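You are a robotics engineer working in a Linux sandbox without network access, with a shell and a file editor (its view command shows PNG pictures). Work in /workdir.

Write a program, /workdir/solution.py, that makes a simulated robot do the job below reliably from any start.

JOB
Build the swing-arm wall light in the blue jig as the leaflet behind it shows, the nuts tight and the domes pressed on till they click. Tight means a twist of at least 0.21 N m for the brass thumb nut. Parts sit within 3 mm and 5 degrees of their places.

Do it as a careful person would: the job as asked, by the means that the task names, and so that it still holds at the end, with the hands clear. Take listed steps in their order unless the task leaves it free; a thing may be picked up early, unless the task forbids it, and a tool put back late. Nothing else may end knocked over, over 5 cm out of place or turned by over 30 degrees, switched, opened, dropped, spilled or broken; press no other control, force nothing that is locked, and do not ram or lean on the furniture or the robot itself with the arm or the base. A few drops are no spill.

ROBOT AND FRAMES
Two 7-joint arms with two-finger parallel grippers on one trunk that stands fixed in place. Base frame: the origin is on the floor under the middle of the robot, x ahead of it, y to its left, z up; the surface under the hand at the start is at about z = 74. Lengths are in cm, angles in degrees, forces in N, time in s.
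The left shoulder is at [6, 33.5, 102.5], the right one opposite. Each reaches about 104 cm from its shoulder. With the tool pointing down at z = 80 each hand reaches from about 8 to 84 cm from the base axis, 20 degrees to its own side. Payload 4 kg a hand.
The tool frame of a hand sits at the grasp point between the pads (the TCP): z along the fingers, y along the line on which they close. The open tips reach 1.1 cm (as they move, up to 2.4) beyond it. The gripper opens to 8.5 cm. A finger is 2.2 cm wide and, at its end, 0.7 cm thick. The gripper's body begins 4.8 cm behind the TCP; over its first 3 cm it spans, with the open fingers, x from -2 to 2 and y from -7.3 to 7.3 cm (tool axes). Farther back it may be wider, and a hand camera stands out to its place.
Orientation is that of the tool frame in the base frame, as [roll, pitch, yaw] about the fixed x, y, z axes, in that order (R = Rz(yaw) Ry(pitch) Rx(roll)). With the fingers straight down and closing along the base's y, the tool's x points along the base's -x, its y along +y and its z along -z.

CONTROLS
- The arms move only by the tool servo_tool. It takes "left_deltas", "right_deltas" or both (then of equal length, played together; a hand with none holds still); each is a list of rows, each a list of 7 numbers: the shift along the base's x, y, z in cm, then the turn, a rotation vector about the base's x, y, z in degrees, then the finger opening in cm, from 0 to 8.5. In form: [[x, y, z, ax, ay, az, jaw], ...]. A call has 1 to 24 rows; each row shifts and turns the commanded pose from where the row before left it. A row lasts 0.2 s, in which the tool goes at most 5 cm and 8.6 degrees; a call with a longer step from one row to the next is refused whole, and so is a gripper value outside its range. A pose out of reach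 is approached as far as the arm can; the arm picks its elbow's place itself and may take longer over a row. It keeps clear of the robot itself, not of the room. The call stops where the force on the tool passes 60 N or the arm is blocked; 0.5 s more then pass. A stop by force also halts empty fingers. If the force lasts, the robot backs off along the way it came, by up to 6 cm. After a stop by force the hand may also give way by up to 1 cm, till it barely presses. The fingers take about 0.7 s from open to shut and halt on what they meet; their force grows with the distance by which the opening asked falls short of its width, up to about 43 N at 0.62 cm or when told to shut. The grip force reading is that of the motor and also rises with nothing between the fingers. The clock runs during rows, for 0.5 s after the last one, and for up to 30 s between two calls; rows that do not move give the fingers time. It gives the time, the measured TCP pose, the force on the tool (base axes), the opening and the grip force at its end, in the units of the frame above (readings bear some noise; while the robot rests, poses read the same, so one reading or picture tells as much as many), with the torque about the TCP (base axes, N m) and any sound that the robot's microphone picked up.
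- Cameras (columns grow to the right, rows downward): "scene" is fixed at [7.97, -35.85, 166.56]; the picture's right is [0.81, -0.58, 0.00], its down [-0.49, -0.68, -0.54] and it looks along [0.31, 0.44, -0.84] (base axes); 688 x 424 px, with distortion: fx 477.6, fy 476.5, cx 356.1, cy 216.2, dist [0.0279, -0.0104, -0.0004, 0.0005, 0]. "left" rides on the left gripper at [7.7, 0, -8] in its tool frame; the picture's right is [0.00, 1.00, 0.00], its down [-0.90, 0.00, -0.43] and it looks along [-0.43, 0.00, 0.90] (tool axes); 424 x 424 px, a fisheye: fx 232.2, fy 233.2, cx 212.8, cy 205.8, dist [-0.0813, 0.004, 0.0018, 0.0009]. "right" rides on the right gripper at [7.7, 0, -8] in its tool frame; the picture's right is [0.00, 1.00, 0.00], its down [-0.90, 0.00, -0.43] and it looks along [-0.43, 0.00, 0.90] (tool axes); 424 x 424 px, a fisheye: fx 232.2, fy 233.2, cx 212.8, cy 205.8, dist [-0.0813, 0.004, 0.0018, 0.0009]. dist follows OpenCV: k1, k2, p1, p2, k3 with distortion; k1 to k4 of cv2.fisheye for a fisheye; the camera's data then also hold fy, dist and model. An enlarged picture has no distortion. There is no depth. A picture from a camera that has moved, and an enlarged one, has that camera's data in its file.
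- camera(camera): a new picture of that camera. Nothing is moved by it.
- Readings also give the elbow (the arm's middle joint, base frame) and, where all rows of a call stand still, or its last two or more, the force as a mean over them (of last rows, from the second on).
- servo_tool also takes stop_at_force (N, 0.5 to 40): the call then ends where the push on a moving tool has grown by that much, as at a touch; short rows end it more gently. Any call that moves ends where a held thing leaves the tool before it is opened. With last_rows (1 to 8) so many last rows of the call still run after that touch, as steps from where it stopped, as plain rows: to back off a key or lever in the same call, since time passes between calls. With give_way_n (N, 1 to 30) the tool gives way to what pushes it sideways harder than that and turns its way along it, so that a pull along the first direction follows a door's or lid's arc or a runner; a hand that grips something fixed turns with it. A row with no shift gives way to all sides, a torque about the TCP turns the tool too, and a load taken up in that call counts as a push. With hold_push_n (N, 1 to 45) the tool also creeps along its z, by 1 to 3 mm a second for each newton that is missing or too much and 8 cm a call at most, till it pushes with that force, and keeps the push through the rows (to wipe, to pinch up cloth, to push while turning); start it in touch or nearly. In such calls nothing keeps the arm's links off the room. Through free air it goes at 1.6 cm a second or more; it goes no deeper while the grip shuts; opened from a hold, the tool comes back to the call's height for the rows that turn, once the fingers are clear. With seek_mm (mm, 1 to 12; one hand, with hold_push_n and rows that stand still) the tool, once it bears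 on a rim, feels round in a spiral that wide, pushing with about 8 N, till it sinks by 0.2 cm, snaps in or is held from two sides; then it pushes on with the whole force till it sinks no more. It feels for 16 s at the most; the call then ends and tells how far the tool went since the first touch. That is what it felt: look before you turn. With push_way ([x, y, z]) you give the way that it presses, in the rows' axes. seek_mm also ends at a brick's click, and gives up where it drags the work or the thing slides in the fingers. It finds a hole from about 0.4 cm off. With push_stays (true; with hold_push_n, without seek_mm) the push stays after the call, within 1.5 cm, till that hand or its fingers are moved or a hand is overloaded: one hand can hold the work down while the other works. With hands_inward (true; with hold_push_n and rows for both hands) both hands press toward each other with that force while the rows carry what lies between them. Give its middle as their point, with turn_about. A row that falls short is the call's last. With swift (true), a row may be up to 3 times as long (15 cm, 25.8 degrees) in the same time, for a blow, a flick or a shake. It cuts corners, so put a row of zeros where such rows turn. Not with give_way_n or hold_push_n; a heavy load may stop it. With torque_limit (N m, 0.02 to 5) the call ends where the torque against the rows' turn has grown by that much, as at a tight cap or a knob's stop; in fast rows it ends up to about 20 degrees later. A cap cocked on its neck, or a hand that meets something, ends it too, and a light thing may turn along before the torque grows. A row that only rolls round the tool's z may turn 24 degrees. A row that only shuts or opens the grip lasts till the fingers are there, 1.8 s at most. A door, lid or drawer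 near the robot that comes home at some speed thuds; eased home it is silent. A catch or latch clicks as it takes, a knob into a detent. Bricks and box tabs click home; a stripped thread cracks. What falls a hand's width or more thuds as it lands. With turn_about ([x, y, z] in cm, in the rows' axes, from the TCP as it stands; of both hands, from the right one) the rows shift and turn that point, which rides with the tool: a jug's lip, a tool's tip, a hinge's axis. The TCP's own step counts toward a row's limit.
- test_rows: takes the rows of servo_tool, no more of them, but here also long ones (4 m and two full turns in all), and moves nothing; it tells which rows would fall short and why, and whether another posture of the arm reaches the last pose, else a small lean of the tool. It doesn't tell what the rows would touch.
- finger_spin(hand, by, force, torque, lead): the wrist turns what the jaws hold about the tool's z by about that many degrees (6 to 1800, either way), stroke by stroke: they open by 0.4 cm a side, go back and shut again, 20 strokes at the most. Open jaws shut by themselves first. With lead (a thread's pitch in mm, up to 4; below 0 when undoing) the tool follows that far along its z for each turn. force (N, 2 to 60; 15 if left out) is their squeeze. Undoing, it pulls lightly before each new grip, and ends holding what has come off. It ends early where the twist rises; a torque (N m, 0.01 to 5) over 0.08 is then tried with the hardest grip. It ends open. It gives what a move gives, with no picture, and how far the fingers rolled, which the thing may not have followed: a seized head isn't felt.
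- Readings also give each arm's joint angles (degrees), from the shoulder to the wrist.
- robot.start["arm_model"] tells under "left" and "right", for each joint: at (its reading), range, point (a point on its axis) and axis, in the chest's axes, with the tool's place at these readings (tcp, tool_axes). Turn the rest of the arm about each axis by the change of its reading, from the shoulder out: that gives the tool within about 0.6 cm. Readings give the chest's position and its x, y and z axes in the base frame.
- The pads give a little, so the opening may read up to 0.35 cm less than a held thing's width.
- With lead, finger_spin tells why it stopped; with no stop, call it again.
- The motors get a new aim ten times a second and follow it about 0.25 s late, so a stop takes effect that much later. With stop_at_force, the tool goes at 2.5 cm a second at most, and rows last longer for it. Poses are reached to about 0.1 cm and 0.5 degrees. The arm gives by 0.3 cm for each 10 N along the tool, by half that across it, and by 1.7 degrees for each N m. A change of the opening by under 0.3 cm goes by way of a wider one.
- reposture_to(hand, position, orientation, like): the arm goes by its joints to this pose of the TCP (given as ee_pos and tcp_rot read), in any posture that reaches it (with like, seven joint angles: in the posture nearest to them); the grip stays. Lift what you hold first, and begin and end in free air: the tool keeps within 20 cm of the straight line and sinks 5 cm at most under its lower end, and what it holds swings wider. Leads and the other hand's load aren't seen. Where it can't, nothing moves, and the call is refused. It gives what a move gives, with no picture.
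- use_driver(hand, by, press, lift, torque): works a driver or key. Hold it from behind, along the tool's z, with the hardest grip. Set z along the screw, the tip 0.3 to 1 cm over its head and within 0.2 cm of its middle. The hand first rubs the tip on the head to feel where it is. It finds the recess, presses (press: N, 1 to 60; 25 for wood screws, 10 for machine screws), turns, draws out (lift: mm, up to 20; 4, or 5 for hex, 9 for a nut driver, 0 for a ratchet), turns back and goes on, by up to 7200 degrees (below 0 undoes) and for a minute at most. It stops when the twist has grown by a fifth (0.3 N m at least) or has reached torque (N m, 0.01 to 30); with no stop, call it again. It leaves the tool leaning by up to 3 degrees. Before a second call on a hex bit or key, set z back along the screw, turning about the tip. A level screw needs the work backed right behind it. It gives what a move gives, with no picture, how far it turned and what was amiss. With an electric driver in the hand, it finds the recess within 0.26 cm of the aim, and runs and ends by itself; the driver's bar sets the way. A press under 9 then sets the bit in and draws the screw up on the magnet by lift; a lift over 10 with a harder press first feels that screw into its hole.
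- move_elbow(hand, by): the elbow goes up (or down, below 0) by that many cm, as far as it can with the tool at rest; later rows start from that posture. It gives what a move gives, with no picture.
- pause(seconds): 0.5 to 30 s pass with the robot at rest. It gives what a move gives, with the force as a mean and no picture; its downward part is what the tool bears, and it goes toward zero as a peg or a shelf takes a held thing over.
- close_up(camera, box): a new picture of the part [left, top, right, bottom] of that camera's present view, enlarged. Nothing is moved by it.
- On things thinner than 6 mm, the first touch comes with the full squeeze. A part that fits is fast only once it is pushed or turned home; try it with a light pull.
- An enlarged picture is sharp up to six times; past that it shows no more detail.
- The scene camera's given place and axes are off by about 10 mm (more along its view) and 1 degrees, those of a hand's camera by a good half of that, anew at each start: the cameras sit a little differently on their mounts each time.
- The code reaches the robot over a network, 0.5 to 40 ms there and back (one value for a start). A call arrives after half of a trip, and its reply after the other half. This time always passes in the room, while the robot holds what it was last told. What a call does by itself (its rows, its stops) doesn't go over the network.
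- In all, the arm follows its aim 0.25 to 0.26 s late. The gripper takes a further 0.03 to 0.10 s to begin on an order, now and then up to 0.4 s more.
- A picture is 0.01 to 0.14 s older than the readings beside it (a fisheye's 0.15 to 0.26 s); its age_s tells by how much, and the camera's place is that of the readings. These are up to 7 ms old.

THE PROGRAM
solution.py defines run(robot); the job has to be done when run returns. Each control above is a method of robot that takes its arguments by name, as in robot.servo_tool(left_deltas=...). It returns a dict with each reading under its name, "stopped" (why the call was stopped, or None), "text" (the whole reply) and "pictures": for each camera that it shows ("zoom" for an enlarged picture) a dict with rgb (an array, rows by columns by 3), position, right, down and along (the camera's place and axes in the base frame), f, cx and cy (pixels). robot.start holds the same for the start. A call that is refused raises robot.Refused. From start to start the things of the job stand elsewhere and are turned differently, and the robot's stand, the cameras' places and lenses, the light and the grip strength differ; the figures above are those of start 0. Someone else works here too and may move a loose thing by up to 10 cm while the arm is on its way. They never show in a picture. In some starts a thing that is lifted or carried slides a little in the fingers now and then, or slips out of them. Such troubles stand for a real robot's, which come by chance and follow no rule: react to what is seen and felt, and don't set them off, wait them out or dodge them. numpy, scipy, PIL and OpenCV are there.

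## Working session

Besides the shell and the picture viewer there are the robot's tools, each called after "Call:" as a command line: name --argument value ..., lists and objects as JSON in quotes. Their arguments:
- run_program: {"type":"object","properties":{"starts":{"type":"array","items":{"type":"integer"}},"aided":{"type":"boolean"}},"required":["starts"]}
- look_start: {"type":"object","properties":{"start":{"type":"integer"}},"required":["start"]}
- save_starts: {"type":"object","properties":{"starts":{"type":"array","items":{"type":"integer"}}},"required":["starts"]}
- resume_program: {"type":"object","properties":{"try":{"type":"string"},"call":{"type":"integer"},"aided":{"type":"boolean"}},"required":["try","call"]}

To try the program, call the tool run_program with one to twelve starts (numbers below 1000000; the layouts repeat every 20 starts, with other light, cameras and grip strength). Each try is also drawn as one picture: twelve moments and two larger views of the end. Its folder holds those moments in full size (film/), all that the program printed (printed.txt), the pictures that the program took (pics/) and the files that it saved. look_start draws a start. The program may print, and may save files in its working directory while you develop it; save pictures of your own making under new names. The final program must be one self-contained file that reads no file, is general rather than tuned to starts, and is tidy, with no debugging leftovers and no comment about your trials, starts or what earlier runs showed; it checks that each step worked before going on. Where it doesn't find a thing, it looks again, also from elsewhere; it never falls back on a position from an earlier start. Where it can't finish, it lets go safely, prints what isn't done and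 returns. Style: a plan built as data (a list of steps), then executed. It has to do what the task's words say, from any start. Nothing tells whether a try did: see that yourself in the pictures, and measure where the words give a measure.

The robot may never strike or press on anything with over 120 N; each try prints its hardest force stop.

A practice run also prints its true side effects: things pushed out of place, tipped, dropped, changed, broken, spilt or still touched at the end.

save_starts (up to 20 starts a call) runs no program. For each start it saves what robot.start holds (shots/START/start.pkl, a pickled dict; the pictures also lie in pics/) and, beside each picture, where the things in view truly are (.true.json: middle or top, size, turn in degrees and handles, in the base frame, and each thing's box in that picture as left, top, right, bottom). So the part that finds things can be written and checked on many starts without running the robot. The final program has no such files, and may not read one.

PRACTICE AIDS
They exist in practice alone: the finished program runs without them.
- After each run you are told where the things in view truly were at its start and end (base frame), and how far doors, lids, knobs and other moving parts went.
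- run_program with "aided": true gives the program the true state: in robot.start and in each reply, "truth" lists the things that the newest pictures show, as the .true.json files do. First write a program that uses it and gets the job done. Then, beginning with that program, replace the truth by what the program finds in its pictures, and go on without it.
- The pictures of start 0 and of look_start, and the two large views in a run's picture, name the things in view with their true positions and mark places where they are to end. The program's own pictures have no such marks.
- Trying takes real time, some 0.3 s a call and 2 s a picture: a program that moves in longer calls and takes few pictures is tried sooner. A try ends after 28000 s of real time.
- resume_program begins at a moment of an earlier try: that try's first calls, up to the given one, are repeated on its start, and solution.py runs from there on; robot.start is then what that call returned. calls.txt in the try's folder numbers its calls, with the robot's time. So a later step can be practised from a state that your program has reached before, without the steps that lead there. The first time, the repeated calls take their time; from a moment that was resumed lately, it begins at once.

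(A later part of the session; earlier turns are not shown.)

```bash
cd /workdir; cat src/g_skills.py
```

```text
# ---------------------------------------------------------------- picking and placing

# How far above its final height a part may be let go.
PROUD = {"pivot": 0.25, "washer": 0.9, "nut": 1.3, "dome": 0.95, **dict.fromkeys(("arm", *SLOPES), 0.45)}
# Where a part is aimed at each try to put it in, in the jig's axes.
AIMS = [(0, 0), (0, 0), (0.14, 0), (-0.14, 0), (0, 0.16), (0, -0.16)]


def track(cell, part, views):
    """Measures a loose part's pose anew."""
    lean = 1.0 if part.kind in ROUND + ("arm",) and tilt(part.frame) < 5 else 4.0
    others = cell.around(part)
    part.frame = Part(part.kind, fit_part(views, part, (0.6, 0.6, 0.4, lean, lean, 6), (0.6, *FINE), others)).frame
    if part.kind in SLOPES:
        part.frame = fit_roll(views, part.frame)
    cell.level(part, views)
    part.quality = agreement(views[-1:], part.shape, part.frame, others)
    dbg("   track", views[-1].number, part.kind, part.middle, tilt(part.frame), heading(part.frame[:3, 0]), part.quality)  #D
    keep_fit(views[-1], part.kind, part.frame)  #D
    if part.quality < 0.45:
        raise Trouble(f"the {part.kind} is not where it was")


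def close_in(cell, choice):
    """Comes near the part in two steps, looking at each; tells whether the part lies as the choice had it."""
    part, hand, views = choice.part, choice.hand, []
    planned, back = part.frame @ choice.grip, pose(-(5.0 if part.kind == "pivot" else 3.2) * Z)
    dbg("PICK", part.kind, hand.name, part.middle, choice.cost, choice.opening, choice.site.point, *yaw_and_lean(choice.grip[:3, :3]), "lean %.0f" % lean_of(planned))  #D
    hand.jaw = WIDE_OPEN
    hand.travel(planned @ pose(-10 * Z))
    for margin in (1.5, 0.8):
        view = hand.picture(part.corners, margin)
        if view.unblocked(part.corners, cell.around(part)).mean() > 0.35:
            views.append(view)
            track(cell, part, views)
        change = inverse(planned) @ part.frame @ choice.grip
        if norm(change[:3, 3]) > 1.0 or norm(turn_vector(change[:3, :3])) > 12:
            dbg("   replan", change[:3, 3], turn_vector(change[:3, :3]))  #D
            hand.move(planned @ pose(-10 * Z))
            return False
        hand.jaw = choice.opening
        hand.move(part.frame @ choice.grip @ back, stride=3.0)
    hand.settle(part.frame @ choice.grip @ back, within=0.1)
    return True


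def take_hold(hand, part, site, tool):
    """Slides the open fingers round the part, up to that pose, and shuts them."""
    distance = hand.error(tool)[0] @ tool[:3, 2] + SCRAPE.get(part.kind, 0)
    if hand.feel(tool[:3, 2], distance, 5, stride=0.45) < distance - 0.35:
        raise Trouble(f"the fingers met something on their way round the {part.kind}")
    hand.set_jaw(0)
    dbg("   gripped", part.kind, hand.read("opening"), hand.read("grasp_force"), *hand.error(tool), hand.read("force"))  #D
    if abs(hand.read("opening") - site.width + 0.1) > 0.45:
        raise Trouble(f"the fingers did not close on the {part.kind}")
    hand.load, hand.site, hand.hold = part, site, inverse(hand.tool) @ part.frame
    hand.hold[1, 3] -= apply(hand.hold, site.point)[1]


def pick_up(cell, choice):
    part, hand, tool = choice.part, choice.hand, choice.part.frame @ choice.grip
    cell.setbacks.append((hand, tool, 3.0))
    take_hold(hand, part, choice.site, tool)
    cell.setbacks.pop()
    cell.loose.remove(part)
    hand.move(shifted(hand.aim, 2.0 * Z), stride=1.0)


def look_at_load(hand, also=np.empty((0, 3))):
    """Measures how the part sits in the fingers, even if it has slid or swung; gives a view that holds `also` too."""
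    part = hand.load
    for margin in (1.0, 3.0, 1.0):
        view = hand.picture(np.vstack([apply(hand.tool @ hand.hold, part.shape.corners), also]), margin)
        about, frame = view.tool @ pose(apply(hand.hold, hand.site.point)), view.tool @ hand.hold
        if margin > 1:
            starts = [nudged(about, [0, 0, slide, 0, swing, 0]) @ inverse(about) @ frame
                      for slide in (0, 0.9, 1.8) for swing in (0, -12, 12, -25, 25, -40, 40)]
            leeway, reaches = (0.6, 0.1, 0.6, 8, 10, 12), (1.2, 1.0, 0.8, 0.6, *FINE)
        else:
            starts = [frame @ pose(axes=axes) for axes in VAGUE_TURNS["pivot"][:None if part.kind == "pivot" else 1]]
            leeway, reaches = (0.5, 0.1, 0.4, 3, 4 if part.kind == "dome" else 8, 5), (0.5, *FINE)
        frame = best_fit([view], part.shape, starts, leeway, reaches, about)
        quality = agreement([view], part.shape, frame)
        change = inverse(about) @ frame @ inverse(hand.hold) @ inverse(view.tool) @ about  #D
        dbg("   held", view.number, part.kind, "moved", change[:3, 3], turn_vector(change[:3, :3]), quality)  #D
        keep_fit(view, part.kind, frame)  #D
        if quality > 0.6:
            hand.hold = inverse(view.tool) @ frame
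            view.blockers.append((part.shape, frame))
            if margin == 1 and quality > 0.68:
                return view
    if quality > 0.6:
        return view
    raise Trouble(f"the {part.kind} cannot be made out in the fingers")


def look_at_pivots(cell, slot, view):
    """Measures anew where the tips of the slot's pivots are, if they show well."""
    for pivot in (cell.placed[PIVOTS[pocket]] for pocket in slot.pockets):
        others = cell.around(pivot)
        frame = fit([view], pivot.shape, pivot.frame, (0.1, 0.1, 0.02, 0.8, 0.8, 2), (0.3, 0.2, 0.15, 0.1, 0.07),
                    pose(pivot.frame[:3, 3]), others)
        tip = apply(frame, (PIVOT_HEIGHT + 0.05) * Z)
        dbg("   pivot", view.number, tip[:2] - pivot.frame[:2, 3], tilt(frame), view.unblocked(tip[None], others)[0], agreement([view], pivot.shape, frame, others))  #D
        keep_fit(view, "pivot", frame)  #D
        if view.unblocked(tip[None], others)[0] and agreement([view], pivot.shape, frame, others) > 0.4:
            pivot.frame[:2, 3] = tip[:2]


def past_load(hand, tool, points):
    """A pose beside that one from which the camera sees the points past the fingers and their load."""
    def hidden(frame):
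        eye = apply(frame, CAMERA[:3, 3])
        return sum(np.isfinite(shape.hits(apply(inverse(at), eye), apply(inverse(at), points), 0.7)).any(0).sum()
                   for shape, at in ((gripper(hand.read("opening")), frame), (hand.load.shape, frame @ hand.hold)))
    steps = [(0, 0), (-1, 0), (-2, 0), (-3, 0), (0, 3.5), (0, -3.5), (0, 5), (0, -5)]
    frames = [shifted(tool, tool[:3, :2] @ step * [1, 1, 0]) for step in steps]
    return min(filter(hand.may_reach, frames), key=hidden, default=tool)


def best_seat(cell, hand, targets):
    """Of the poses in which the held part may end, the one that suits the hand best."""
    things = cell.things()

    def cost(seat):
        tool = seat @ inverse(hand.hold)
        return (strain(hand, tool) + norm(hand.error(tool)[1]) / 150
                + 5 * cramped(tool, hand.site.width, things))
    seat = min(targets, key=cost)
    if not np.isfinite(cost(seat)):
        raise Trouble(f"the {hand.load.kind}'s place is out of reach with this grip")
    return seat


def height_over(hand, seat):
    return (hand.tool @ hand.hold)[2, 3] - seat[2, 3]


def lower(hand, seat, force=6):
    """Lowers the held part toward the seat till it bears; tells how far above the seat it is then."""
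    hand.feel(-Z, height_over(hand, seat) + 0.25, force, stride=0.17)
    dbg("   lowered", hand.load.kind, "left", height_over(hand, seat), (hand.tool @ hand.hold)[:2, 3] - seat[:2, 3], hand.read("force"), hand.read("wrist_torque"))  #D
    return height_over(hand, seat)


def straighten(hand, seat):
    """Sets a part that binds on its way down level and central; a lamp or a bracket is rolled as the stud twists it."""
    look_at_load(hand)
    if hand.load.kind in SLOPES:
        hand.hold = hand.hold @ pose(axes=turn(-np.clip(60 * seat[:3, 0] @ hand.read("wrist_torque"), -3, 3) * X))
    hand.settle(shifted(seat, (height_over(hand, seat) + 0.15) * Z) @ inverse(hand.hold), within=0.1)


def insert(cell, hand, slot):
    """Brings the held part down into its slot; gives the pose that it has there."""
    entry = POCKET_RIM if slot.kind == "pivot" else PIVOTS["left"].height + PIVOT_HEIGHT
    rise = entry - slot.height - hand.load.shape.solids[0][:, 2].min()
    tips = apply(cell.jig, [(*POCKETS[pocket], entry) for pocket in slot.pockets])
    for aim in AIMS:
        above = shifted(best_seat(cell, hand, seats(cell, slot)), (rise + 3.5) * Z) @ inverse(hand.hold)
        hand.travel(above if slot.kind == "pivot" else past_load(hand, above, tips))
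        view = look_at_load(hand, np.vstack([tips, tips - 2 * Z]))
        if slot.kind != "pivot":
            look_at_pivots(cell, slot, view)
        seat = best_seat(cell, hand, seats(cell, slot))
        above = shifted(seat, cell.jig[:3, :2] @ aim + (rise + 0.3) * Z) @ inverse(hand.hold)
        hand.settle(above, heights=(2.0, 1.2, 0.6, 0.25, 0))
        height = lower(hand, seat)
        if PROUD[slot.kind] < height < rise - 0.15:
            straighten(hand, seat)
            height = lower(hand, seat, force=12)
        if slot.kind == "nut" and height < 0.45:
            hand.hold = hand.hold @ pose(axes=turn(180 * X))
            raise Trouble("the nut slides over the thread, so it is upside down")
        if height < PROUD[slot.kind]:
            return shifted(seat, height * Z) if slot.kind in ("nut", "dome") else seat
    raise Trouble(f"the {slot.kind} does not go down into its place")


def let_go(hand):
    """Opens the fingers a little and draws them back."""
    hand.load = None
    hand.set_jaw(hand.read("opening") + 1.1)
    hand.move(shifted(hand.aim, -5.5 * hand.aim[:3, 2]), stride=2.0)


def confirm(cell, slot, part, view):
    """Tells whether the view shows the part in the slot, and notes it down if so."""
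    others, proud = cell.around(part), PROUD[slot.kind]
    seat = shifted(part.frame, (cell.jig[2, 3] + slot.height - part.frame[2, 3]) * Z)
    leeway = (0.3, 0.3, 0.02, 0.1, 0.1, 3) if slot.kind == "pivot" else (0.1, 0.1, 0.3, 1, 1, 2)
    starts = [shifted(seat, rise * Z) for rise in np.arange(0, proud - 0.1, 0.4)]
    frame = best_fit([view], part.shape, starts, leeway, FINE, pose(seat[:3, 3]), others)
    quality, needed = agreement([view], part.shape, frame, others), 0.66 if slot.kind == "pivot" else 0.45
    if slot.kind == "dome":
        nut = next(nut for other, nut in cell.placed.items() if (other.kind, other.pockets) == ("nut", slot.pockets))
        needed = max(needed, agreement([view], nut.shape, nut.frame))
    dbg("   confirm", view.number, *slot[:2], frame[:3, 3] - seat[:3, 3], turn_vector(frame[:3, :3] @ seat[:3, :3].T), quality, needed)  #D
    keep_fit(view, part.kind, frame)  #D
    if quality < needed or not -0.4 < frame[2, 3] - seat[2, 3] < proud or tilt(frame) > 5:
        return False
    if slot.kind not in ("nut", "dome"):
        frame[2, 3] = seat[2, 3]
    part.frame, cell.placed[slot] = frame, part
    if slot.kind not in ("pivot", "dome"):
        look_at_pivots(cell, slot, view)
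    return True


def build_in(cell, hand, slot):
    part, clicks = hand.load, cell.clicks
    dbg("STEP", *slot)  #D
    part.frame = insert(cell, hand, slot)
    part.fast = slot.kind == "dome" and cell.clicks > clicks
    let_go(hand)
    if not confirm(cell, slot, part, hand.picture(part.corners)):
        raise Trouble(f"the {slot.kind} is not seen in its place")


def put_down(hand, target):
    dbg("PUT DOWN", hand.load.kind, apply(target, hand.load.shape.middle), "tilt %.0f" % tilt(target))  #D
    hand.travel(shifted(target, 2.0 * Z) @ inverse(hand.hold))
    lower(hand, target)
    let_go(hand)


def next_move(cell, slot):
    """The next grip toward filling the slot, and whether it leads right there.

    What lies on the jig comes first; where the fingers have no room at a part, its neighbours are moved."""
    spares = [part for part in cell.loose if part.kind == slot.kind]
    fallen = sorted((part for part in cell.loose if part.quality > SURE and cell.over_jig(part.corners)),
                    key=lambda part: -part.middle[2])
    near = [part for part in cell.loose
            if part not in spares and any(part.gap(spare.corners).min() < 2.5 for spare in spares)]
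    for parts in [*([part] for part in fallen), spares, near]:
        wanted = [part for part in parts if part in spares]
        if choice := choose(cell, ways_to_grip(cell, wanted, [SITES[slot.kind]]), seats(cell, slot)):
            return choice, True
        for part in parts:
            later = next(other for other in SLOTS if other.kind == part.kind and other not in cell.placed)
            if choice := next(relays(cell, part, seats(cell, later), on_plate=bool(wanted)), None):
                return choice, False
    raise Trouble(f"no {slot.kind} is seen that can be gripped and brought to its place")


def put_on(cell, slot):
    """Fills the slot; a part that lies awkwardly or in the way is first set down on a free spot."""
    cell.setbacks = [setback for setback in cell.setbacks if np.isfinite(setback[2])]
    for _ in range(12):
        choice, direct = next_move(cell, slot)
        if in_reach(cell, choice) and close_in(cell, choice):
            pick_up(cell, choice)
            if direct:
                return build_in(cell, choice.hand, slot)
            if from_below(choice.grip):
                free_hand(cell, choice.hand)
            else:
                put_down(choice.hand, choice.target)
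            cell.survey()
    raise Trouble(f"the {slot.kind} does not come to lie so that it can be gripped")


# ---------------------------------------------------------------- tightening and pressing

STROKE = 155


def upright(hand, place, wrist=0.0):
    return pose(place, tool_axes(hand.easy_yaw(place) + wrist))


def hand_for(cell, place):
    """The hand that works best, fingers down, at that place; the other one is taken out of its way."""
    hand = min(cell.hands, key=lambda hand: strain(hand, upright(hand, place)) + norm(hand.aim[:3, 3] - place) / 30)
    cell.make_room_for(hand)
    return hand


def twist_home(cell, hand):
    """Turns the nut with a firm twist; should the fingers slip before that, a lesser one still proves it tight."""
    for by, torque in ((360, 0.3), (60, 0.25), (60, 0.225)):
        hand.roll(60)
        reply = cell.call("finger_spin", hand=hand.name, by=by, torque=torque, lead=10 * NUT_LEAD)
        dbg("   spin", torque, notes(reply))  #D
        hand.aim = hand.tool
        if "twist" in reply["text"] and "torque asked for" in reply["text"]:
            return True
    return False


def tighten(cell, slot):
    """Runs the nut down with a light grip, which slips before the thread can suffer, then tries it for tightness."""
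    nut, grip = cell.placed[slot], SITES["nut"]
    lowest = seats(cell, slot)[0][:3, 3] + (tip_depth(grip.width) - grip.overlaps[0]) * Z
    height = nut.frame[2, 3] - cell.jig[2, 3] - slot.height
    hand = hand_for(cell, lowest)
    hand.jaw = grip.width + 0.9
    hand.travel(upright(hand, lowest + (height + 3) * Z, hand.wrist_turn(hand.aim)))
    for _ in range(int(height / NUT_LEAD * 360 / (2 * STROKE)) + 5):
        hand.roll(STROKE)
        hand.settle(upright(hand, lowest + max(height, 0) * Z, STROKE), within=0.15)
        hand.set_jaw(grip.width - 0.25)
        stop = hand.roll(-STROKE, torque_limit=0.1)
        dbg("   stroke", height, hand.tool[:3, 3] - lowest, hand.read("opening"), hand.read("grasp_force"), hand.read("wrist_torque"), hand.read("joint angles"))  #D
        hand.set_jaw(grip.width + 0.9)
        height -= NUT_LEAD * (STROKE - hand.wrist_turn(hand.aim)) / 360
        if (stop or height < -0.2) and twist_home(cell, hand):
            break
    else:
        raise Trouble("the nut does not come tight")
    hand.move(shifted(hand.aim, 5 * Z), stride=2.0)
    if not confirm(cell, slot, nut, hand.picture(nut.corners)) or nut.frame[2, 3] - cell.jig[2, 3] > slot.height + 0.3:
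        raise Trouble("the nut is not seen down on the eye")
    nut.fast = True


def press(cell, slot):
    """Pushes on the dome with the shut fingertips till it clicks."""
    dome = cell.placed[slot]
    home = seats(cell, slot)[0][:3, 3] + (DOME_HEIGHT + tip_depth(0)) * Z
    hand, clicks = hand_for(cell, home), cell.clicks
    hand.travel(upright(hand, home + 4 * Z, hand.wrist_turn(hand.aim)))
    hand.set_jaw(0)
    hand.settle(upright(hand, home + 1.5 * Z, hand.wrist_turn(hand.aim)), within=0.1)
    for force in (15, 30):
        if cell.clicks == clicks:
            hand.feel(-Z, 3.0, force, stride=0.2)
    height = hand.tool[2, 3] - home[2]
    dbg("   pressed", height, cell.clicks - clicks)  #D
    hand.move(shifted(hand.aim, 5 * Z), stride=2.0)
    hand.set_jaw(WIDE_OPEN)
    if height < -0.5 or not confirm(cell, slot, dome, hand.picture(dome.corners)):
        del cell.placed[slot]
        raise Trouble("the dome is not on the nut")
    if cell.clicks == clicks and abs(height) > 0.25:
        raise Trouble("the dome does not click on")
    dome.fast = True


# ---------------------------------------------------------------- after trouble


def hand_over(cell, giver):
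    """Passes a part that is held from below to the other hand; the hands face each other, their fingers crossed."""
    part, taker, site = giver.load, cell.other(giver), SITES[giver.load.kind]
    meeting = pose((42, 0, cell.jig[2, 3] + 21), turn(turn_onto(Z, taker.side * Y)))
    pairs = [(frame @ inverse(giver.hold), grip, frame @ grip) for axes in turns((Z, ANY_SPIN))
             for frame in [meeting @ pose(axes=axes)] for grip, _ in grips_at(site)]
    give, grip, _ = min((pair for pair in pairs if abs(pair[0][:3, 1] @ pair[2][:3, 1]) < 0.14),
                        key=lambda pair: max(abs(giver.wrist_turn(pair[0])), abs(taker.wrist_turn(pair[2])))
                        - 90 * min(pair[0][2, 0], pair[2][2, 0], 0))
    dbg("HAND OVER", part.kind, giver.name, giver.wrist_turn(give), taker.wrist_turn(give @ giver.hold @ grip))  #D
    cell.make_room_for(giver)
    giver.travel(give)
    look_at_load(giver)
    part.frame = giver.tool @ giver.hold
    tool = part.frame @ grip
    taker.jaw = site.width + 1.6
    taker.travel(tool @ pose(-12 * Z))
    taker.settle(tool @ pose(-3.2 * Z), within=0.1)
    take_hold(taker, part, site, tool)
    let_go(giver)
    taker.move(taker.aim @ pose(-5 * Z), stride=2.0)
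    cell.park(giver)


def free_hand(cell, hand):
    """Sets down what is still held, the right way up, and lifts the fingers out from among the parts."""
    if hand.load and from_below(inverse(hand.hold)):
        try:
            hand_over(cell, hand)
        except Trouble as why:
            print(f"turn a part over: {why}")
            let_go(cell.other(hand) if hand.load else hand)
        hand = hand if hand.load else cell.other(hand)
        cell.make_room_for(hand)
    if part := hand.load:
        part.frame = hand.tool @ hand.hold
        held = Choice(0, part, hand, hand.site, inverse(hand.hold))
        rests = free_rests(cell, part, on_plate=False)
        choices = (set_down_at(cell, held, rest, most_tilt) for most_tilt in (SELF_RIGHTING, 180) for rest in rests)
        choice = next((choice for choice in itertools.islice(filter(None, choices), 20)
                       if hand.can_go(shifted(choice.target, 8 * Z) @ held.grip, choice.target @ held.grip)), None)
        if choice:
            return put_down(hand, choice.target)
        hand.feel(-Z, part.middle[2] - cell.jig[2, 3] + BOARD_HEIGHT, 6)
    if hand.aim[2, 3] < cell.jig[2, 3] + CLEAR_HEIGHT + 3 or part:
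        let_go(hand)


def take_stock(cell, begun):
    """Looks, from several sides if need be, at each begun slot that no later part covers; then for the loose parts."""
    for hand in cell.hands:
        free_hand(cell, hand)
    for index, slot in reversed(list(enumerate(SLOTS))):
        part = cell.placed.get(slot) or Part(slot.kind, seats(cell, slot)[0])
        covered = any(later in cell.placed and set(later.pockets) & set(slot.pockets) for later in SLOTS[index + 1:])
        if slot in begun and not (covered or part.fast):
            hand = hand_for(cell, part.middle)
            views = (hand.look_from(hand.viewpoint(part.middle, 16 + part.shape.radius, wrist * hand.side), part.corners)
                     for wrist in (-70, 20, 110))
            if not any(confirm(cell, slot, part, view) for view in views):
                cell.placed.pop(slot, None)
    cell.survey()
```

```bash
cd /workdir; cat dev/devtools.py dev/sub.py dev/x_flip.py; cat dev/off.py
```

```text
# ---- development only
import pickle, os, sys, time as _time
_LOG = [None]
np.set_printoptions(precision=2, suppress=True, linewidth=220)
_T0 = _time.time(); _VIEWS = [0]; _CELL = [None]
def dbg(*a):
    t = _CELL[0].reading.get("time") if _CELL[0] else 0
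    n = getattr(_CELL[0].robot, "count", 0) if _CELL[0] else 0
    print("[%d %.0fs]" % (n, t), *[("%.3f" % x if isinstance(x, (float, np.floating)) else x) for x in a], flush=True, file=_LOG[0] or sys.stdout)
def notes(reply):
    skip = ("time", "left_", "right_", "chest", "left joints", "right joints")
    return " | ".join(l for l in reply["text"].split("\n") if not l.startswith(skip))
def keep_view(hand, view, shot):
    _VIEWS[0] += 1; view.number = _VIEWS[0]; view.side = hand.name
    if getattr(hand.cell.robot, "live", False):
        d = {k: v for k, v in shot.items() if k != "rgb"}
        d.update(tool=view.tool, opening=hand.read("opening"), hand=hand.name, mount=hand.mount.copy(), wood=hand.wood, call=hand.cell.robot.count, jig=hand.cell.jig, jpg=cv2.imencode(".png", shot["rgb"])[1])
        os.makedirs("v", exist_ok=True); pickle.dump(d, open("v/%03d.pkl" % view.number, "wb"))
class Recorder:
    live = True
    def __init__(self, robot):
        self.real, self.start, self.Refused, self.count, self.last_text, self.truths = robot, robot.start, robot.Refused, 0, '', []
        self.log = open("calls.pkl", "wb"); pickle.dump(robot.start, self.log)
    def __getattr__(self, name):
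        def call(**kw):
            self.count += 1
            r = getattr(self.real, name)(**kw)
            self.last_text = r['text']
            if name in ('close_up', 'camera') and 'truth' in r: self.truths.append(r['truth'])
            pickle.dump((name, kw, {k: v for k, v in r.items() if k != "pictures"}), self.log); self.log.flush()
            return r
        return call
_init = Cell.__init__
def _cell_init(self, robot):
    _init(self, robot); _CELL[0] = self
Cell.__init__ = _cell_init
def keep_fit(view, kind, frame):
    if getattr(view.hand, "cell", None) and getattr(view.hand.cell.robot, "live", False):
        pickle.dump((view.number, kind, frame), open("fits.pkl", "ab"))
_SHORT = {'short twin-rod arm':'arm','black wall bracket':'bracket','black lamp head':'lamp','flat-sided brass pivot':'pivot','red friction washer':'washer','brass thumb nut':'nut','brass dome':'dome'}
def check_survey(cell):
    T = {}
    for truth in getattr(cell.robot, "truths", [])[-8:]:
        for t in (truth["things"] if isinstance(truth, dict) else truth):
            if t["name"] in _SHORT: T[_SHORT[t["name"]], tuple(np.round(t["centre"], 1))] = t
    if not T: return
    out = []
    for p in cell.loose:
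        e = min((p.middle - np.array(c) for k, c in T if k == p.kind), key=norm, default=np.full(3, 99.))
        if norm(e) > 0.4: out.append("%s off %s q%.2f;" % (p.kind, e.round(1), p.quality))
    for k, c in T:
        if not any(p.kind == k and norm(p.middle[:2] - c[:2]) < 1.5 for p in [*cell.loose, *cell.placed.values()]): out.append("UNSEEN %s %s size %s;" % (k, np.array(c), T[k, c].get("size")))
    dbg("   vs truth:", *out)
def state_of(cell):
    P = lambda p: p and (p.kind, p.frame.tolist(), float(p.quality), bool(p.fast))
    return dict(jig=cell.jig.tolist(), loose=[P(p) for p in cell.loose], placed=[(tuple(s), P(p)) for s, p in cell.placed.items()],
                hands=[dict(mount=h.mount.tolist(), wood=h.wood.tolist(), jaw=h.jaw, aim=h.aim.tolist(), load=P(h.load), hold=None if h.hold is None else h.hold.tolist(), shoulder=h.shoulder.tolist(), lens={k: v for k, v in h.lens.items() if k != "rgb"}) for h in cell.hands])
def save_state(cell):
    if getattr(cell.robot, "live", False):
        pickle.dump((cell.robot.count, state_of(cell)), open("states.pkl", "ab"))
def restore(robot, st):
    cell = Cell.__new__(Cell); _CELL[0] = cell
    cell.robot, cell.reading = robot, dict(robot.start)
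    def P(p):
        if not p: return None
        q = Part(p[0], np.array(p[1]), p[2]); q.fast = p[3]; return q
    cell.clicks, cell.setbacks = 0, []
    cell.jig = np.array(st["jig"]); cell.loose = [P(p) for p in st["loose"]]; cell.placed = {next(o for o in SLOTS if tuple(o[:2]) == tuple(s[:2])): P(p) for s, p in st["placed"]}
    cell.hands = []
    for d, name, side in zip(st["hands"], ("left", "right"), (1, -1)):
        h = Hand.__new__(Hand); h.cell, h.name, h.side = cell, name, side
        for k in ("mount", "wood", "aim", "shoulder"): setattr(h, k, np.array(d[k]))
        h.jaw, h.load, h.hold = d["jaw"], P(d["load"]), d["hold"] and np.array(d["hold"])
        h.site = h.load and SITES[h.load.kind]; h.lens = dict(d["lens"], rgb=np.zeros((424, 424, 3), np.uint8)); cell.hands.append(h)
    if "time" not in cell.reading: cell.reading = robot.real.pause(seconds=0.5); robot.count += 1
    for k, v in st.get("extra", {}).items(): setattr(cell, k, v)
    return cell
if "run" in globals():
    _run = run
    def run(robot):
        rec = Recorder(robot); _LOG[0] = open("log.txt", "w")
        if "RESUME" in globals():
            rec.count = RESUME[0]; _VIEWS[0] = 500
            globals().get("resumed", work)(restore(rec, RESUME[1]))
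        else:
            _run(rec)
        print("real time %.0f s, cpu %.0f s, %d views" % (_time.time() - _T0, _time.process_time(), _VIEWS[0]))
def sub(f,a,b,n=1):
    f='/workdir/src/'+[x for x in __import__('os').listdir('/workdir/src') if x.startswith(f)][0] if len(f)==1 else f
    s=open(f).read(); assert a in s,(f,a); open(f,'w').write(s.replace(a,b) if n==0 else s.replace(a,b,n))
def between(f,a,b,new):
    f='/workdir/src/'+[x for x in __import__('os').listdir('/workdir/src') if x.startswith(f)][0] if len(f)==1 else f
    s=open(f).read(); i=s.index(a); j=s.index(b,i+1) if b else len(s); open(f,'w').write(s[:i]+new+s[j:])
def flip_test(cell, kind, picture_only=False):
    parts = [p for p in cell.loose if p.kind == kind and tilt(p.frame) < 40 and not getattr(p, "done", 0)]
    options = sorted(ways_to_grip(cell, parts, [SITES[kind]]), key=lambda o: o.cost)
    choice = next(filter(None, (with_opening(cell, o) for o in options)))
    hand = choice.hand; cell.make_room_for(hand)
    if not close_in(cell, choice): return
    origin = choice.part.frame.copy()
    pick_up(cell, choice)
    if picture_only:
        other = cell.other(hand)
        give = pose((42, 0, cell.jig[2, 3] + 24), tool_axes(hand.easy_yaw(np.array([42, 0, 0.])) - 40 * hand.side, turn_onto(-Z, other.side * Y)))
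        hand.travel(give)
        mid = apply(hand.tool @ hand.hold, hand.load.shape.middle)
        axes = tool_axes(other.easy_yaw(mid) - 40 * other.side, turn_onto(-Z, hand.side * Y))
        other.look_from(pose(mid - axes @ (CAMERA[:3, 3] + 24 * turn(-15 * Y)[:, 2]), axes), apply(hand.tool @ hand.hold, hand.load.shape.corners))
        dbg("UNDERSIDE", kind, _VIEWS[0])
        cell.park(other)
        put_down(hand, origin); cell.loose.append(choice.part)
        return
    about = pose(hand.site.point)
    hand.hold = hand.hold @ about @ pose(axes=turn(180 * X)) @ inverse(about)
    global look_at_load
    keep, look_at_load = look_at_load, lambda *a: None
    free_hand(cell, hand)
    look_at_load = keep
    for h in cell.hands: cell.park(h)

def run(robot):
    cell = Cell(robot)
    cell.find_jig(); cell.calibrate(); cell.survey()
    for kind, only in (("nut", 0), ("dome", 0), ("washer", 0), ("arm", 1), ("lamp", 1), ("bracket", 1)):
        try:
            flip_test(cell, kind, only)
            if kind == "dome": cell.survey()
        except Trouble as why:
            print(kind, why); dbg("TROUBLE", why)
            take_stock(cell, set())
    cell.survey()
    save_state(cell)
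import sys,glob,json,types
exec(open('/workdir/dev/lib.py').read())
def loadv(f,hands=None):
    d=pickle.load(open(f,'rb')); d['rgb']=cv2.imdecode(d['jpg'],1)
    h=types.SimpleNamespace(mount=d['mount'],wood=d.get('wood'),name=d['hand']) if hands is None else hands[d['hand']]
    v=View(d,h); v.tool=d['tool']; v.given=v.tool@CAMERA; v.blockers=[(gripper(d['opening']),v.tool)]; v.d=d; v.side=d['hand']; v.name=f; v.number=int(f[-7:-4]); return v
def draw(v,items,k=1,label=None,cols=None):
    im=cv2.resize((255*(v.rgb[:,:,::-1]/255.)**0.8).astype(np.uint8),None,fx=k,fy=k,interpolation=cv2.INTER_CUBIC if k>=1 else cv2.INTER_AREA)
    for n,(s,T) in enumerate(items):
        i=s.edges_seen_from(apply(inverse(T),v.eye))
        for q in v.project(apply(T,s.points[i])):
            if abs(q).max()<5000: cv2.circle(im,tuple(int(x) for x in np.round(((q+.5)*k-.5)*16)),int(9*max(k,1)),(cols[n] if cols else (0,255,0)),-1,cv2.LINE_AA,4)
    cv2.putText(im,label or str(v.number),(3,14),0,.45,(0,0,255),1)
    return im
def sheet(ims,cols,name='v'):
    ims=list(ims)
    while len(ims)%cols: ims.append(ims[0]*0)
    cv2.imwrite('/workdir/view/%s.png'%name,np.vstack([np.hstack(ims[i:i+cols]) for i in range(0,len(ims),cols)]))
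def calls(run):
    f=open(run+'/calls.pkl','rb'); out=[]
    try:
        while 1: out.append(pickle.load(f))
    except EOFError: return out
SHORT={'short twin-rod arm':'arm','black wall bracket':'bracket','black lamp head':'lamp','flat-sided brass pivot':'pivot','red friction washer':'washer','brass thumb nut':'nut','brass dome':'dome'}
def start_truth(run):
    s=int(run.rstrip('/').split('start')[1])%20; T={}
    for c in ('scene','left','right'):
        for t in json.load(open(f'/workdir/shots/{s}/pics/000_{c}.true.json'))['things']: T[(SHORT[t['name']],tuple(t['centre']))]=t
    return T
def true_jig(run):
    w=max((k[1] for k in start_truth(run) if k[0]=='washer'),key=lambda c:c[1]); return pose([w[0]+19.5,w[1]-18.5,75.2])
def setwood(vs,jig):
    g=apply(jig,[(x,y,0) for x in np.arange(-22,9,1.) for y in np.arange(-39,40,1.) if not(-9.5<x and abs(y)<22)])
    for side in('left','right'):
        c=[]
        for v in vs:
            if v.side==side:
                q=v.project(g); q=q[v.inside(q)].round().astype(int); c.append(v.rgb[q[:,1],q[:,0]])
        for v in vs:
            if v.side==side: v.hand.wood=np.median(np.vstack(c),0)
def fits(run):
    F=[];f=open(run+'/fits.pkl','rb')
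    try:
        while 1: F.append(pickle.load(f))
    except EOFError: return F
```

View /workdir/start0/pics/000_scene.png

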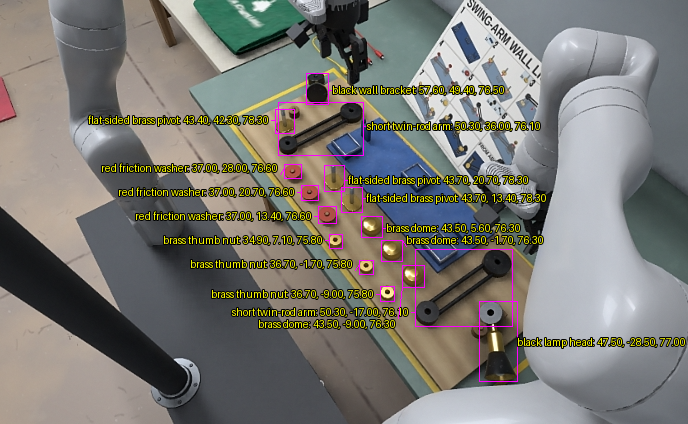

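```bash
cd /workdir; cat src/b_pictures.py src/c_finder.py
```

```text
# ---------------------------------------------------------------- pictures and edge fitting

WAYS = 12


def ramp(value, none, full):
    return np.clip((value - none) / (full - none), 0, 1)


class View:
    """A picture with its camera; the hand knows that camera's offset from its given place, and its colour cast."""

    def __init__(self, picture, hand):
        self.given = pose(picture["position"], Rotation.from_matrix(
            np.c_[picture["right"], picture["down"], picture["along"]]).as_matrix())
        self.hand = hand
        self.focal = np.array([picture["f"], picture.get("fy", picture["f"])])
        self.centre = np.array([picture["cx"], picture["cy"]])
        self.fisheye = picture["dist"] if picture.get("model") == "fisheye" else None
        self.rgb = picture["rgb"]
        self.size = np.array(self.rgb.shape[1::-1])
        self.lab = cv2.cvtColor(cv2.GaussianBlur(self.rgb.astype(np.float32) / 255, (0, 0), 0.7), cv2.COLOR_RGB2Lab)
        self.blockers, self.maps = [], {}

    @property
    def frame(self):
        return nudged(self.given, self.hand.mount)

    @property
    def eye(self):
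        return self.frame[:3, 3]

    def project(self, points):
        local = apply(inverse(self.frame), points)
        if self.fisheye is None:
            return local[..., :2] / np.maximum(local[..., 2:], 1e-3) * self.focal + self.centre
        off = np.arctan2(norm(local[..., :2]), local[..., 2])
        bent = off * np.polyval([*self.fisheye[::-1], 1], off ** 2)
        return unit(local[..., :2]) * bent[..., None] * self.focal + self.centre

    def inside(self, pixels, margin=3):
        result = ((pixels > margin) & (pixels < self.size - 1 - margin)).all(-1)
        if self.fisheye is not None:
            result &= norm(pixels - self.centre) < 0.92 * self.focal[0] - margin
        return result

    def sample(self, pixels):
        maps = pixels.reshape(len(pixels), -1, 2).astype(np.float32)
        colours = cv2.remap(self.lab, maps, None, cv2.INTER_LINEAR, borderMode=cv2.BORDER_REPLICATE)
        return colours.reshape(*pixels.shape[:-1], 3)

    def scale(self, point):
        """Pixels for each cm at that point."""
        sight = point - self.eye
        slant = 1.0 if self.fisheye is not None else max(unit(sight) @ self.given[:3, 2], 0.5)
        return self.focal[0] / norm(sight) / slant ** 1.5

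    def edge_maps(self, spread=1):
        """For each of a few directions: how clearly an edge faces that way within spread pixels of each pixel."""
        if spread not in self.maps:
            du, dv = (cv2.Sobel(self.lab, -1, *order, scale=1 / 8) * np.float32([1, 1.5, 1.5])
                      for order in ((1, 0), (0, 1)))
            uu, vv, uv = (du * du).sum(2), (dv * dv).sum(2), (du * dv).sum(2)
            change, way = np.sqrt(np.hypot(uu - vv, 2 * uv)), 0.5 * np.arctan2(2 * uv, uu - vv)
            clear = np.clip((change - 0.7 * cv2.blur(change, (7, 7)) - 0.3) / 1.5, 0, 1)
            patch = cv2.getStructuringElement(cv2.MORPH_ELLIPSE, (2 * spread + 1, 2 * spread + 1))
            maps = [clear * np.clip(2.2 * np.cos(2 * (way - k * np.pi / WAYS)) - 1.1, 0, 1) for k in range(WAYS)]
            self.maps[spread] = np.array([cv2.GaussianBlur(cv2.dilate(m, patch), (0, 0), 0.6 * spread) for m in maps])
        return self.maps[spread]

    def colour_maps(self):
        """How well each pixel suits black, brass, red or any colour. Glare makes black grey and brass white."""
        rgb = np.log((cv2.GaussianBlur(self.rgb.astype(np.float32), (0, 0), 0.8) + 4) / (self.hand.wood + 4))
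        light, red, yellow = rgb[..., 1], rgb[..., 0] - rgb[..., 1] + 0.16, rgb[..., 1] - rgb[..., 2] + 0.26
        black = np.maximum(ramp(light, -0.7, -1.1), 0.8 * ramp(np.hypot(red, yellow), 0.17, 0.09))
        brass = np.maximum(ramp(yellow, 0.33, 0.48), 0.8 * ramp(light, 0.2, 0.4))
        return np.float32([black * ramp(yellow, 0.5, 0.35), brass, ramp(red, 0.35, 0.55), np.full_like(red, 0.7)])

    def unexplained(self, colour, things):
        """How well each pixel suits that colour, leaving out where these things show it."""
        result = self.colour_maps[colour].copy()
        for shape, frame in things:
            for solid in itertools.compress(shape.solids, np.equal(shape.colours, colour)):
                outline = cv2.convexHull(np.clip(self.project(apply(frame, solid)), -2000, 2000).astype(np.int32))
                cv2.polylines(cv2.fillConvexPoly(result, outline, 0), [outline], True, 0, 3)
        return result

    def unblocked(self, points, others=()):
        free = np.ones(len(points), bool)
        for shape, frame in [*self.blockers, *others]:
            back = inverse(frame)
            free &= shape.hits(apply(back, self.eye), apply(back, points), 0.03).min(0) > 0.995
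        return free


Edges = namedtuple("Edges", "index points normals pixels strength")


def find_edges(view, shape, frame, reach, others=()):
    """Looks within reach (cm) across each of the shape's edges for the change of colour that belongs to it."""
    index = shape.edges_seen_from(apply(inverse(frame), view.eye))
    points = apply(frame, shape.points[index])
    pixels = view.project(points)
    along = view.project(apply(frame, shape.points[index] + 0.01 * shape.tangents[index])) - pixels
    scale = view.scale(frame[:3, 3])
    keep = view.inside(pixels) & view.unblocked(points, others) & (norm(along) > 0.002 * scale)
    if keep.sum() < 6:
        return None
    index, pixels, along = index[keep], pixels[keep], unit(along[keep])
    normals = along[:, ::-1] * [1, -1]
    width = max(reach * scale, 2.0)
    stride = max(width / 14, 0.6)
    count = int(width / stride) + 2
    steps = np.arange(-count, count + 1) * stride
    run = np.linspace(-1, 1, 5) * np.clip(0.09 * scale, 1.0, 4.0)
    colours = view.sample(pixels[:, None, None] + steps[:, None, None] * normals[:, None, None]
                          + run[:, None] * along[:, None, None]) * [1, 1.5, 1.5]
    across = (colours[:, 2:] - colours[:, :-2]).mean(2)
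    change = norm(across) / (2 * min(stride, 1.0))
    peak = (change[:, 1:-1] >= change[:, :-2]) & (change[:, 1:-1] > change[:, 2:])
    worth = peak * np.sqrt(change[:, 1:-1]) * np.exp(-0.7 * (steps[2:-2] / width) ** 2)
    best, rows = worth.argmax(1) + 1, np.arange(len(index))
    before, top, after = change[rows, best - 1], change[rows, best], change[rows, best + 1]
    fine = np.clip(0.5 * (after - before) / np.maximum(2 * top - before - after, 1e-6), -0.5, 0.5)
    offsets = steps[best + 1] + fine * stride
    strength = np.clip((top - 0.6) / 2.0, 0, 1) * (worth.max(1) > 0)
    return Edges(index, shape.points[index], normals, pixels + offsets[:, None] * normals, strength)


def misfit(view, edges, frame):
    """How far (cm) each edge point of the shape at that pose lies from the edge found for it."""
    errors = ((view.project(apply(frame, edges.points)) - edges.pixels) * edges.normals).sum(1)
    return errors / view.scale(frame[:3, 3])


def solve(errors_of, weights, stiffness, offset, tolerance):
    """One robust Gauss-Newton step; stiffness pulls offset + step toward zero."""
    errors = errors_of(np.zeros(len(stiffness)))
    slopes = np.array([errors_of(step) - errors for step in 1e-3 * np.eye(len(stiffness))]).T / 1e-3
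    step = np.zeros(len(stiffness))
    for _ in range(5):
        trust = weights / (1 + ((errors + slopes @ step) / tolerance) ** 2) ** 2 / tolerance ** 2
        step = -np.linalg.solve((slopes.T * trust) @ slopes + np.diag(stiffness),
                                (slopes.T * trust) @ errors + stiffness * offset)
    return step


def match_patch(view, shape, frame, reach, centre, radius):
    """Where that point of the shape shows: the one shift, within reach (cm), that best suits the edges round it."""
    index = shape.edges_seen_from(apply(inverse(frame), view.eye))
    index = index[norm(shape.points[index] - centre) < radius]
    pixels = view.project(apply(frame, shape.points[index]))
    along = view.project(apply(frame, shape.points[index] + 0.01 * shape.tangents[index])) - pixels
    span = int(reach * view.scale(apply(frame, centre)))
    maps = np.pad(view.edge_maps(), ((0, 0), (span, span), (span, span)))
    total = np.zeros((2 * span + 1, 2 * span + 1), np.float32)
    seen = view.inside(pixels)
    for (u, v), way in zip(pixels[seen].round().astype(int), edge_ways(along[seen])):
        total += maps[way, v:v + 2 * span + 1, u:u + 2 * span + 1]
    pixel = view.project(apply(frame, centre)) + np.unravel_index(total.argmax(), total.shape)[::-1] - span
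    return Edges([0, 1], np.array([centre, centre]), np.eye(2), np.array([pixel, pixel]), np.full(2, seen.mean()))


def edge_ways(along):
    return np.round(np.arctan2(along[..., 0], -along[..., 1]) / np.pi * WAYS).astype(int) % WAYS


# ---------------------------------------------------------------- finding the parts


class Part:
    def __init__(self, kind, frame, quality=1.0):
        if kind not in ("pivot", "dome") and frame[2, 2] < -0.15:
            frame = frame @ pose(axes=turn(180 * X))
        self.kind, self.shape, self.frame, self.quality = kind, SHAPES[kind], frame, quality
        self.fast = False

    @property
    def middle(self):
        return apply(self.frame, self.shape.middle)

    @property
    def corners(self):
        return apply(self.frame, self.shape.corners)

    def gap(self, points):
        return self.shape.gap(apply(inverse(self.frame), points))

    def claims(self, other, views):
        """Whether the other could only be a second reading of this thing."""
        if norm(self.middle - other.middle) > self.shape.radius + other.shape.radius + 3:
            return False
        inner = apply(inverse(self.frame) @ other.frame, other.shape.inner[::5])
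        if (self.shape.gap(inner) < 0.05).mean() > 0.12:
            return True
        alike = np.isin(self.shape.colours, other.shape.colours)
        shares = [np.isfinite(self.shape.hits(apply(inverse(self.frame), view.eye), inner)[alike]).any(0).mean()
                  for view in views if view.inside(view.project(other.middle))]
        return other.quality < 0.7 and max(shares, default=0) > 0.35


def turns(*about):
    """Every product of the listed turns, each given as (axis, angles); the last is made first."""
    return [functools.reduce(np.matmul, chain)
            for chain in itertools.product(*([turn(angle * axis) for angle in angles] for axis, angles in about))]


# How the parts lie as a rule, and how else they may lie after a fall.
USUAL_RESTS = {
    "pivot": turns((Z, range(0, 180, 20))) + turns((Z, range(0, 360, 20)), (Y, [24]), (Z, range(0, 180, 45)))
    + turns((Z, range(0, 360, 15)), (Y, [105]), (Z, [0, 90])),
    "washer": turns((Y, [0])) + turns((Z, range(0, 360, 45)), (Y, [25])),
    "nut": turns((Y, [0])) + turns((Z, range(0, 360, 45)), (Y, [30])) + turns((Z, range(0, 180, 20)), (Y, [90])),
    "dome": turns((Y, [0, 180])) + turns((Z, range(0, 360, 45)), (Y, [22])),
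    "arm": turns((Z, range(0, 360, 5))),
    **{kind: turns((Z, range(0, 360, 10)), (Y, [slope]), (X, [0, 45, -45])) for kind, slope in SLOPES.items()},
}
ODD_RESTS = {
    "pivot": turns((Z, range(0, 360, 15)), (Y, range(0, 121, 20)), (Z, [0, 90])),
    **dict.fromkeys(("washer", "nut"), turns((Y, [0])) + turns((Z, range(0, 360, 30)), (Y, range(15, 91, 15)))),
    "dome": turns((Y, [0, 180])) + turns((Z, range(0, 360, 30)), (Y, range(20, 180, 20))),
    "arm": turns((Z, range(0, 360, 5)), (Y, [-18, -6, 6, 18]), (X, [-25, 0, 25])),
    **dict.fromkeys(SLOPES, turns((Z, range(0, 360, 10)), (Y, range(-50, 51, 20)), (X, [0, 70]))
                    + turns((Z, range(0, 180, 20)), (Y, [90]))),
}


def likelihood(kind, upright):
    """How usual it is for such a part to rest with this cosine of tilt."""
    usual = np.cos(np.radians(40 if kind in ("pivot", "lamp", "bracket") else 8))
    return np.where((upright if kind in ("pivot", "dome") else np.abs(upright)) > usual, 1.0, 0.8)


@functools.lru_cache(maxsize=None)
def template(shape, direction, count=56):
    index = shape.edges_seen_from(10.0 * np.array(direction))
    return index[np.linspace(0, len(index) - 1, count).round().astype(int)]


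def sightings(view, kind, rests, places, known):
    """The likeliest rough poses of that kind of part, resting in one of these ways on one of the places."""
    shape, rests = SHAPES[kind], np.array(rests)
    offsets = -rests @ shape.middle
    offsets[:, 2] = -(rests @ shape.corners.T)[:, 2].min(1)
    pixels = view.project(places + Z)
    places, pixels = places[view.inside(pixels)], pixels[view.inside(pixels)].round().astype(int)
    if not len(places):
        return []
    scale = view.scale(places.mean(0))
    width = int(2 * min(shape.radius, 4) * scale)
    nearby = cv2.blur(view.unexplained(shape.colours[0], known), (width, width))
    places = places[nearby[pixels[:, 1], pixels[:, 0]] > 0.1]
    places = places[view.unblocked(places)]
    cues = np.concatenate([view.edge_maps(int(np.clip(0.3 * scale, 2, 9))), view.colour_maps])
    cues = np.pad(cues, ((0, 0), (1, 1), (1, 1)), constant_values=0.35)
    lens = np.array([[view.focal[0], 0, view.centre[0] + 1.5], [0, view.focal[1], view.centre[1] + 1.5], [0, 0, 1]])
    lens, eye = lens @ view.frame[:3, :3].T, view.eye
    found = []
    tiles = np.floor(places[:, :2] / 7)
    for tile in np.unique(tiles, axis=0):
        here = places[(tiles == tile).all(1)]
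        index = np.array([template(shape, tuple(way)) for way in np.round(4 * unit(eye - here.mean(0)) @ rests)])
        edge, inner, ahead = (np.einsum("oij,okj->oki", rests, points[index]) + offsets[:, None]
                              for points in (shape.points, shape.inner, shape.points + 0.01 * shape.tangents))
        ways = edge_ways(view.project(ahead + here.mean(0)) - view.project(edge + here.mean(0)))

        def support(points, layers):
            u, v, depth = (np.float32(points @ row)[..., None] + np.float32((here - eye) @ row) for row in lens)
            u, v = (np.clip(w / depth, 0, size + 1).astype(np.int32) for w, size in zip((u, v), view.size))
            return cues[layers[..., None], v, u].mean(1)

        scores = support(edge, ways) * (0.25 + 0.75 * support(inner[:, ::3], WAYS + shape.colour[index[:, ::3]]))
        scores *= likelihood(kind, rests[:, 2, 2])[:, None]
        found += [(scores[rest, spot], rest, here[spot]) for spot, rest in enumerate(scores.argmax(0))]
    best = []
    for score, rest, place in sorted(found, key=lambda entry: -entry[0])[:400]:
        if score > 0.36 and len(best) < 6 and all(norm(place - other) > 1.6 for _, other in best):
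            best.append((Part(kind, pose(place + offsets[rest], rests[rest]), score), place))
    return [part for part, _ in best]


def fit(views, shape, frame, leeway, reaches, about=None, others=()):
    """The pose at which the shape's edges best meet those in the views.

    leeway tells how far it is likely to be shifted along, and turned about, the axes of the frame `about`."""
    about = pose(apply(frame, shape.middle)) if about is None else about
    held, total = inverse(about) @ frame, np.zeros(6)
    for reach in reaches:
        frame = nudged(about, total) @ held
        found = [(view, edges) for view in views if (edges := find_edges(view, shape, frame, reach, others))]
        if not found:
            break
        weights = np.concatenate([edges.strength * min(16 / len(edges.index), 0.4) for _, edges in found])
        total = total + solve(
            lambda step: np.concatenate([misfit(view, edges, nudged(about, total + step) @ held)
                                         for view, edges in found]),
            weights, 1 / np.square(leeway), total, max(reach / 2.5, 0.03))
    return nudged(about, total) @ held


def agreement(views, shape, frame, others=(), share=0.15):
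    """From 0 to 1: how much of the shape's edges and colours the views confirm, if enough of it is in sight."""
    edge, colour, count, best_share = 0.0, 0.0, 0, 0.0
    for view in views:
        slack = 0.05 + 0.7 / view.scale(frame[:3, 3])
        edges = find_edges(view, shape, frame, 2 * slack, others)
        if edges is None:
            continue
        u, v = np.clip(view.project(apply(frame, shape.inner[edges.index])), 0, view.size - 1).astype(int).T
        met = edges.strength * ramp(np.abs(misfit(view, edges, frame)), 1.6 * slack, 0.6 * slack)
        facing = (edges.normals @ lathe([(0, 1)], sides=16)[:8, :2].T) ** 4 + 0.01
        edge += len(met) * np.sqrt(met.mean() * (met @ facing / facing.sum(0)).min())
        colour += view.colour_maps[shape.colour[edges.index], v, u].sum()
        count += len(edges.index)
        best_share = max(best_share, len(edges.index) / len(shape.edges_seen_from(apply(inverse(frame), view.eye))))
    return count and edge / count * ramp(colour / count, -0.2, 0.65) * ramp(best_share, share / 5, share)


COARSE, FINE = (0.7, 0.5, 0.35, 0.25), (0.4, 0.25, 0.15, 0.1, 0.07)


# Little of the outline tells how a pivot is spun, or how a lamp or a bracket is rolled, so fits start from several turns.
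VAGUE_TURNS = {"pivot": turns((Z, [0, 30, -30, 60, -60, 90])),
               **dict.fromkeys(SLOPES, turns((X, [0, 30, -30, 60, -60, 90])))}


def best_fit(views, shape, starts, leeway, reaches, about=None, others=()):
    frames = [fit(views, shape, start, leeway, reaches, about, others) for start in starts]
    return max(frames, key=lambda frame: agreement(views, shape, frame, others)) if frames[1:] else frames[0]


def fit_part(views, part, leeway, reaches, others):
    starts = [part.frame @ pose(axes=axes) for axes in VAGUE_TURNS.get(part.kind, [np.eye(3)])]
    return best_fit(views, part.shape, starts, leeway, reaches, others=others)


def fit_roll(views, frame):
    """The pose of a lamp or a bracket, rolled about its length till its eye best meets the views."""
    rolls = np.arange(-14.0, 15.0)
    scores = np.full(len(rolls), 1e-6)
    for view, (index, roll) in itertools.product(views, enumerate(rolls)):
        rolled, slack = frame @ pose(axes=turn(roll * X)), 0.03 + 0.5 / view.scale(frame[:3, 3])
        if edges := find_edges(view, EYE, rolled, 2.5 * slack):
            scores[index] += edges.strength @ np.exp(-(misfit(view, edges, rolled) / slack) ** 2)
    return frame @ pose(axes=turn(np.average(rolls, weights=np.exp(25 * scores / scores.max())) * X))


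def find_parts(views, rests, layers, known):
    """Readings of parts, other than the known ones, that lie on one of the layers; the first layer is the ground."""
    ground, others = cKDTree(layers[0][:, :2]), [(part.shape, part.frame) for part in known]

    def sunk(shape, frame):
        points = apply(frame, shape.inner[::4])
        return max(np.percentile(layers[0][ground.query(points[:, :2])[1], 2] - points[:, 2], 90), 0)

    rough = [(part, view) for view, kind, places in itertools.product(views, rests, layers)
             for part in sightings(view, kind, rests[kind], places, others)]
    fitted = []
    for part, view in sorted(rough, key=lambda entry: -entry[0].quality)[:250]:
        if any(done.quality > 0.75 and done.claims(part, [view]) for done in [*known, *fitted]):
            continue
        lean = 2 if part.kind in ROUND and abs(part.frame[2, 2]) > 0.99 else 12
        leeway = (1.5, 1.5, 0.8, lean, lean, 15)
        frame = fit([view], part.shape, part.frame, leeway, COARSE, others=others)
        if agreement([view], part.shape, frame, others, 0.5) < 0.35:
            continue
        sight = unit(part.middle - view.eye)
        part.frame = max((shifted(frame, depth * sight) for depth in np.arange(-1.5, 1.6, 0.5)),
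                         key=lambda frame: closeness(views, part.shape, frame) - 3 * sunk(part.shape, frame))
        frame = fit_part(views, part, leeway, (0.5, *FINE), others)
        quality = agreement(views, part.shape, frame, others, 0.5) * likelihood(part.kind, frame[2, 2])
        fitted.append(Part(part.kind, frame, quality))
    return fitted


def distinct(readings, views, known):
    """The best reading of each thing; the surest first."""
    kept = []
    for part in sorted(readings, key=lambda part: -part.quality):
        if part.quality > 0.4 and not any(other.claims(part, views) for other in [*known, *kept]):
            kept.append(part)
    return kept


def closeness(views, shape, frame):
    """How near the shape's edges lie to edges in the views."""
    total = 0.0
    for view in views:
        index = template(shape, tuple(np.round(4 * unit(apply(inverse(frame), view.eye)))))
        pixels = view.project(apply(frame, shape.points[index]))
        ways = edge_ways(view.project(apply(frame, shape.points[index] + 0.01 * shape.tangents[index])) - pixels)
        u, v = np.clip(pixels, 0, view.size - 1).round().astype(int).T
        total += np.where(view.inside(pixels), view.edge_maps(2)[ways, v, u], 0.4).mean()
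    return total
```

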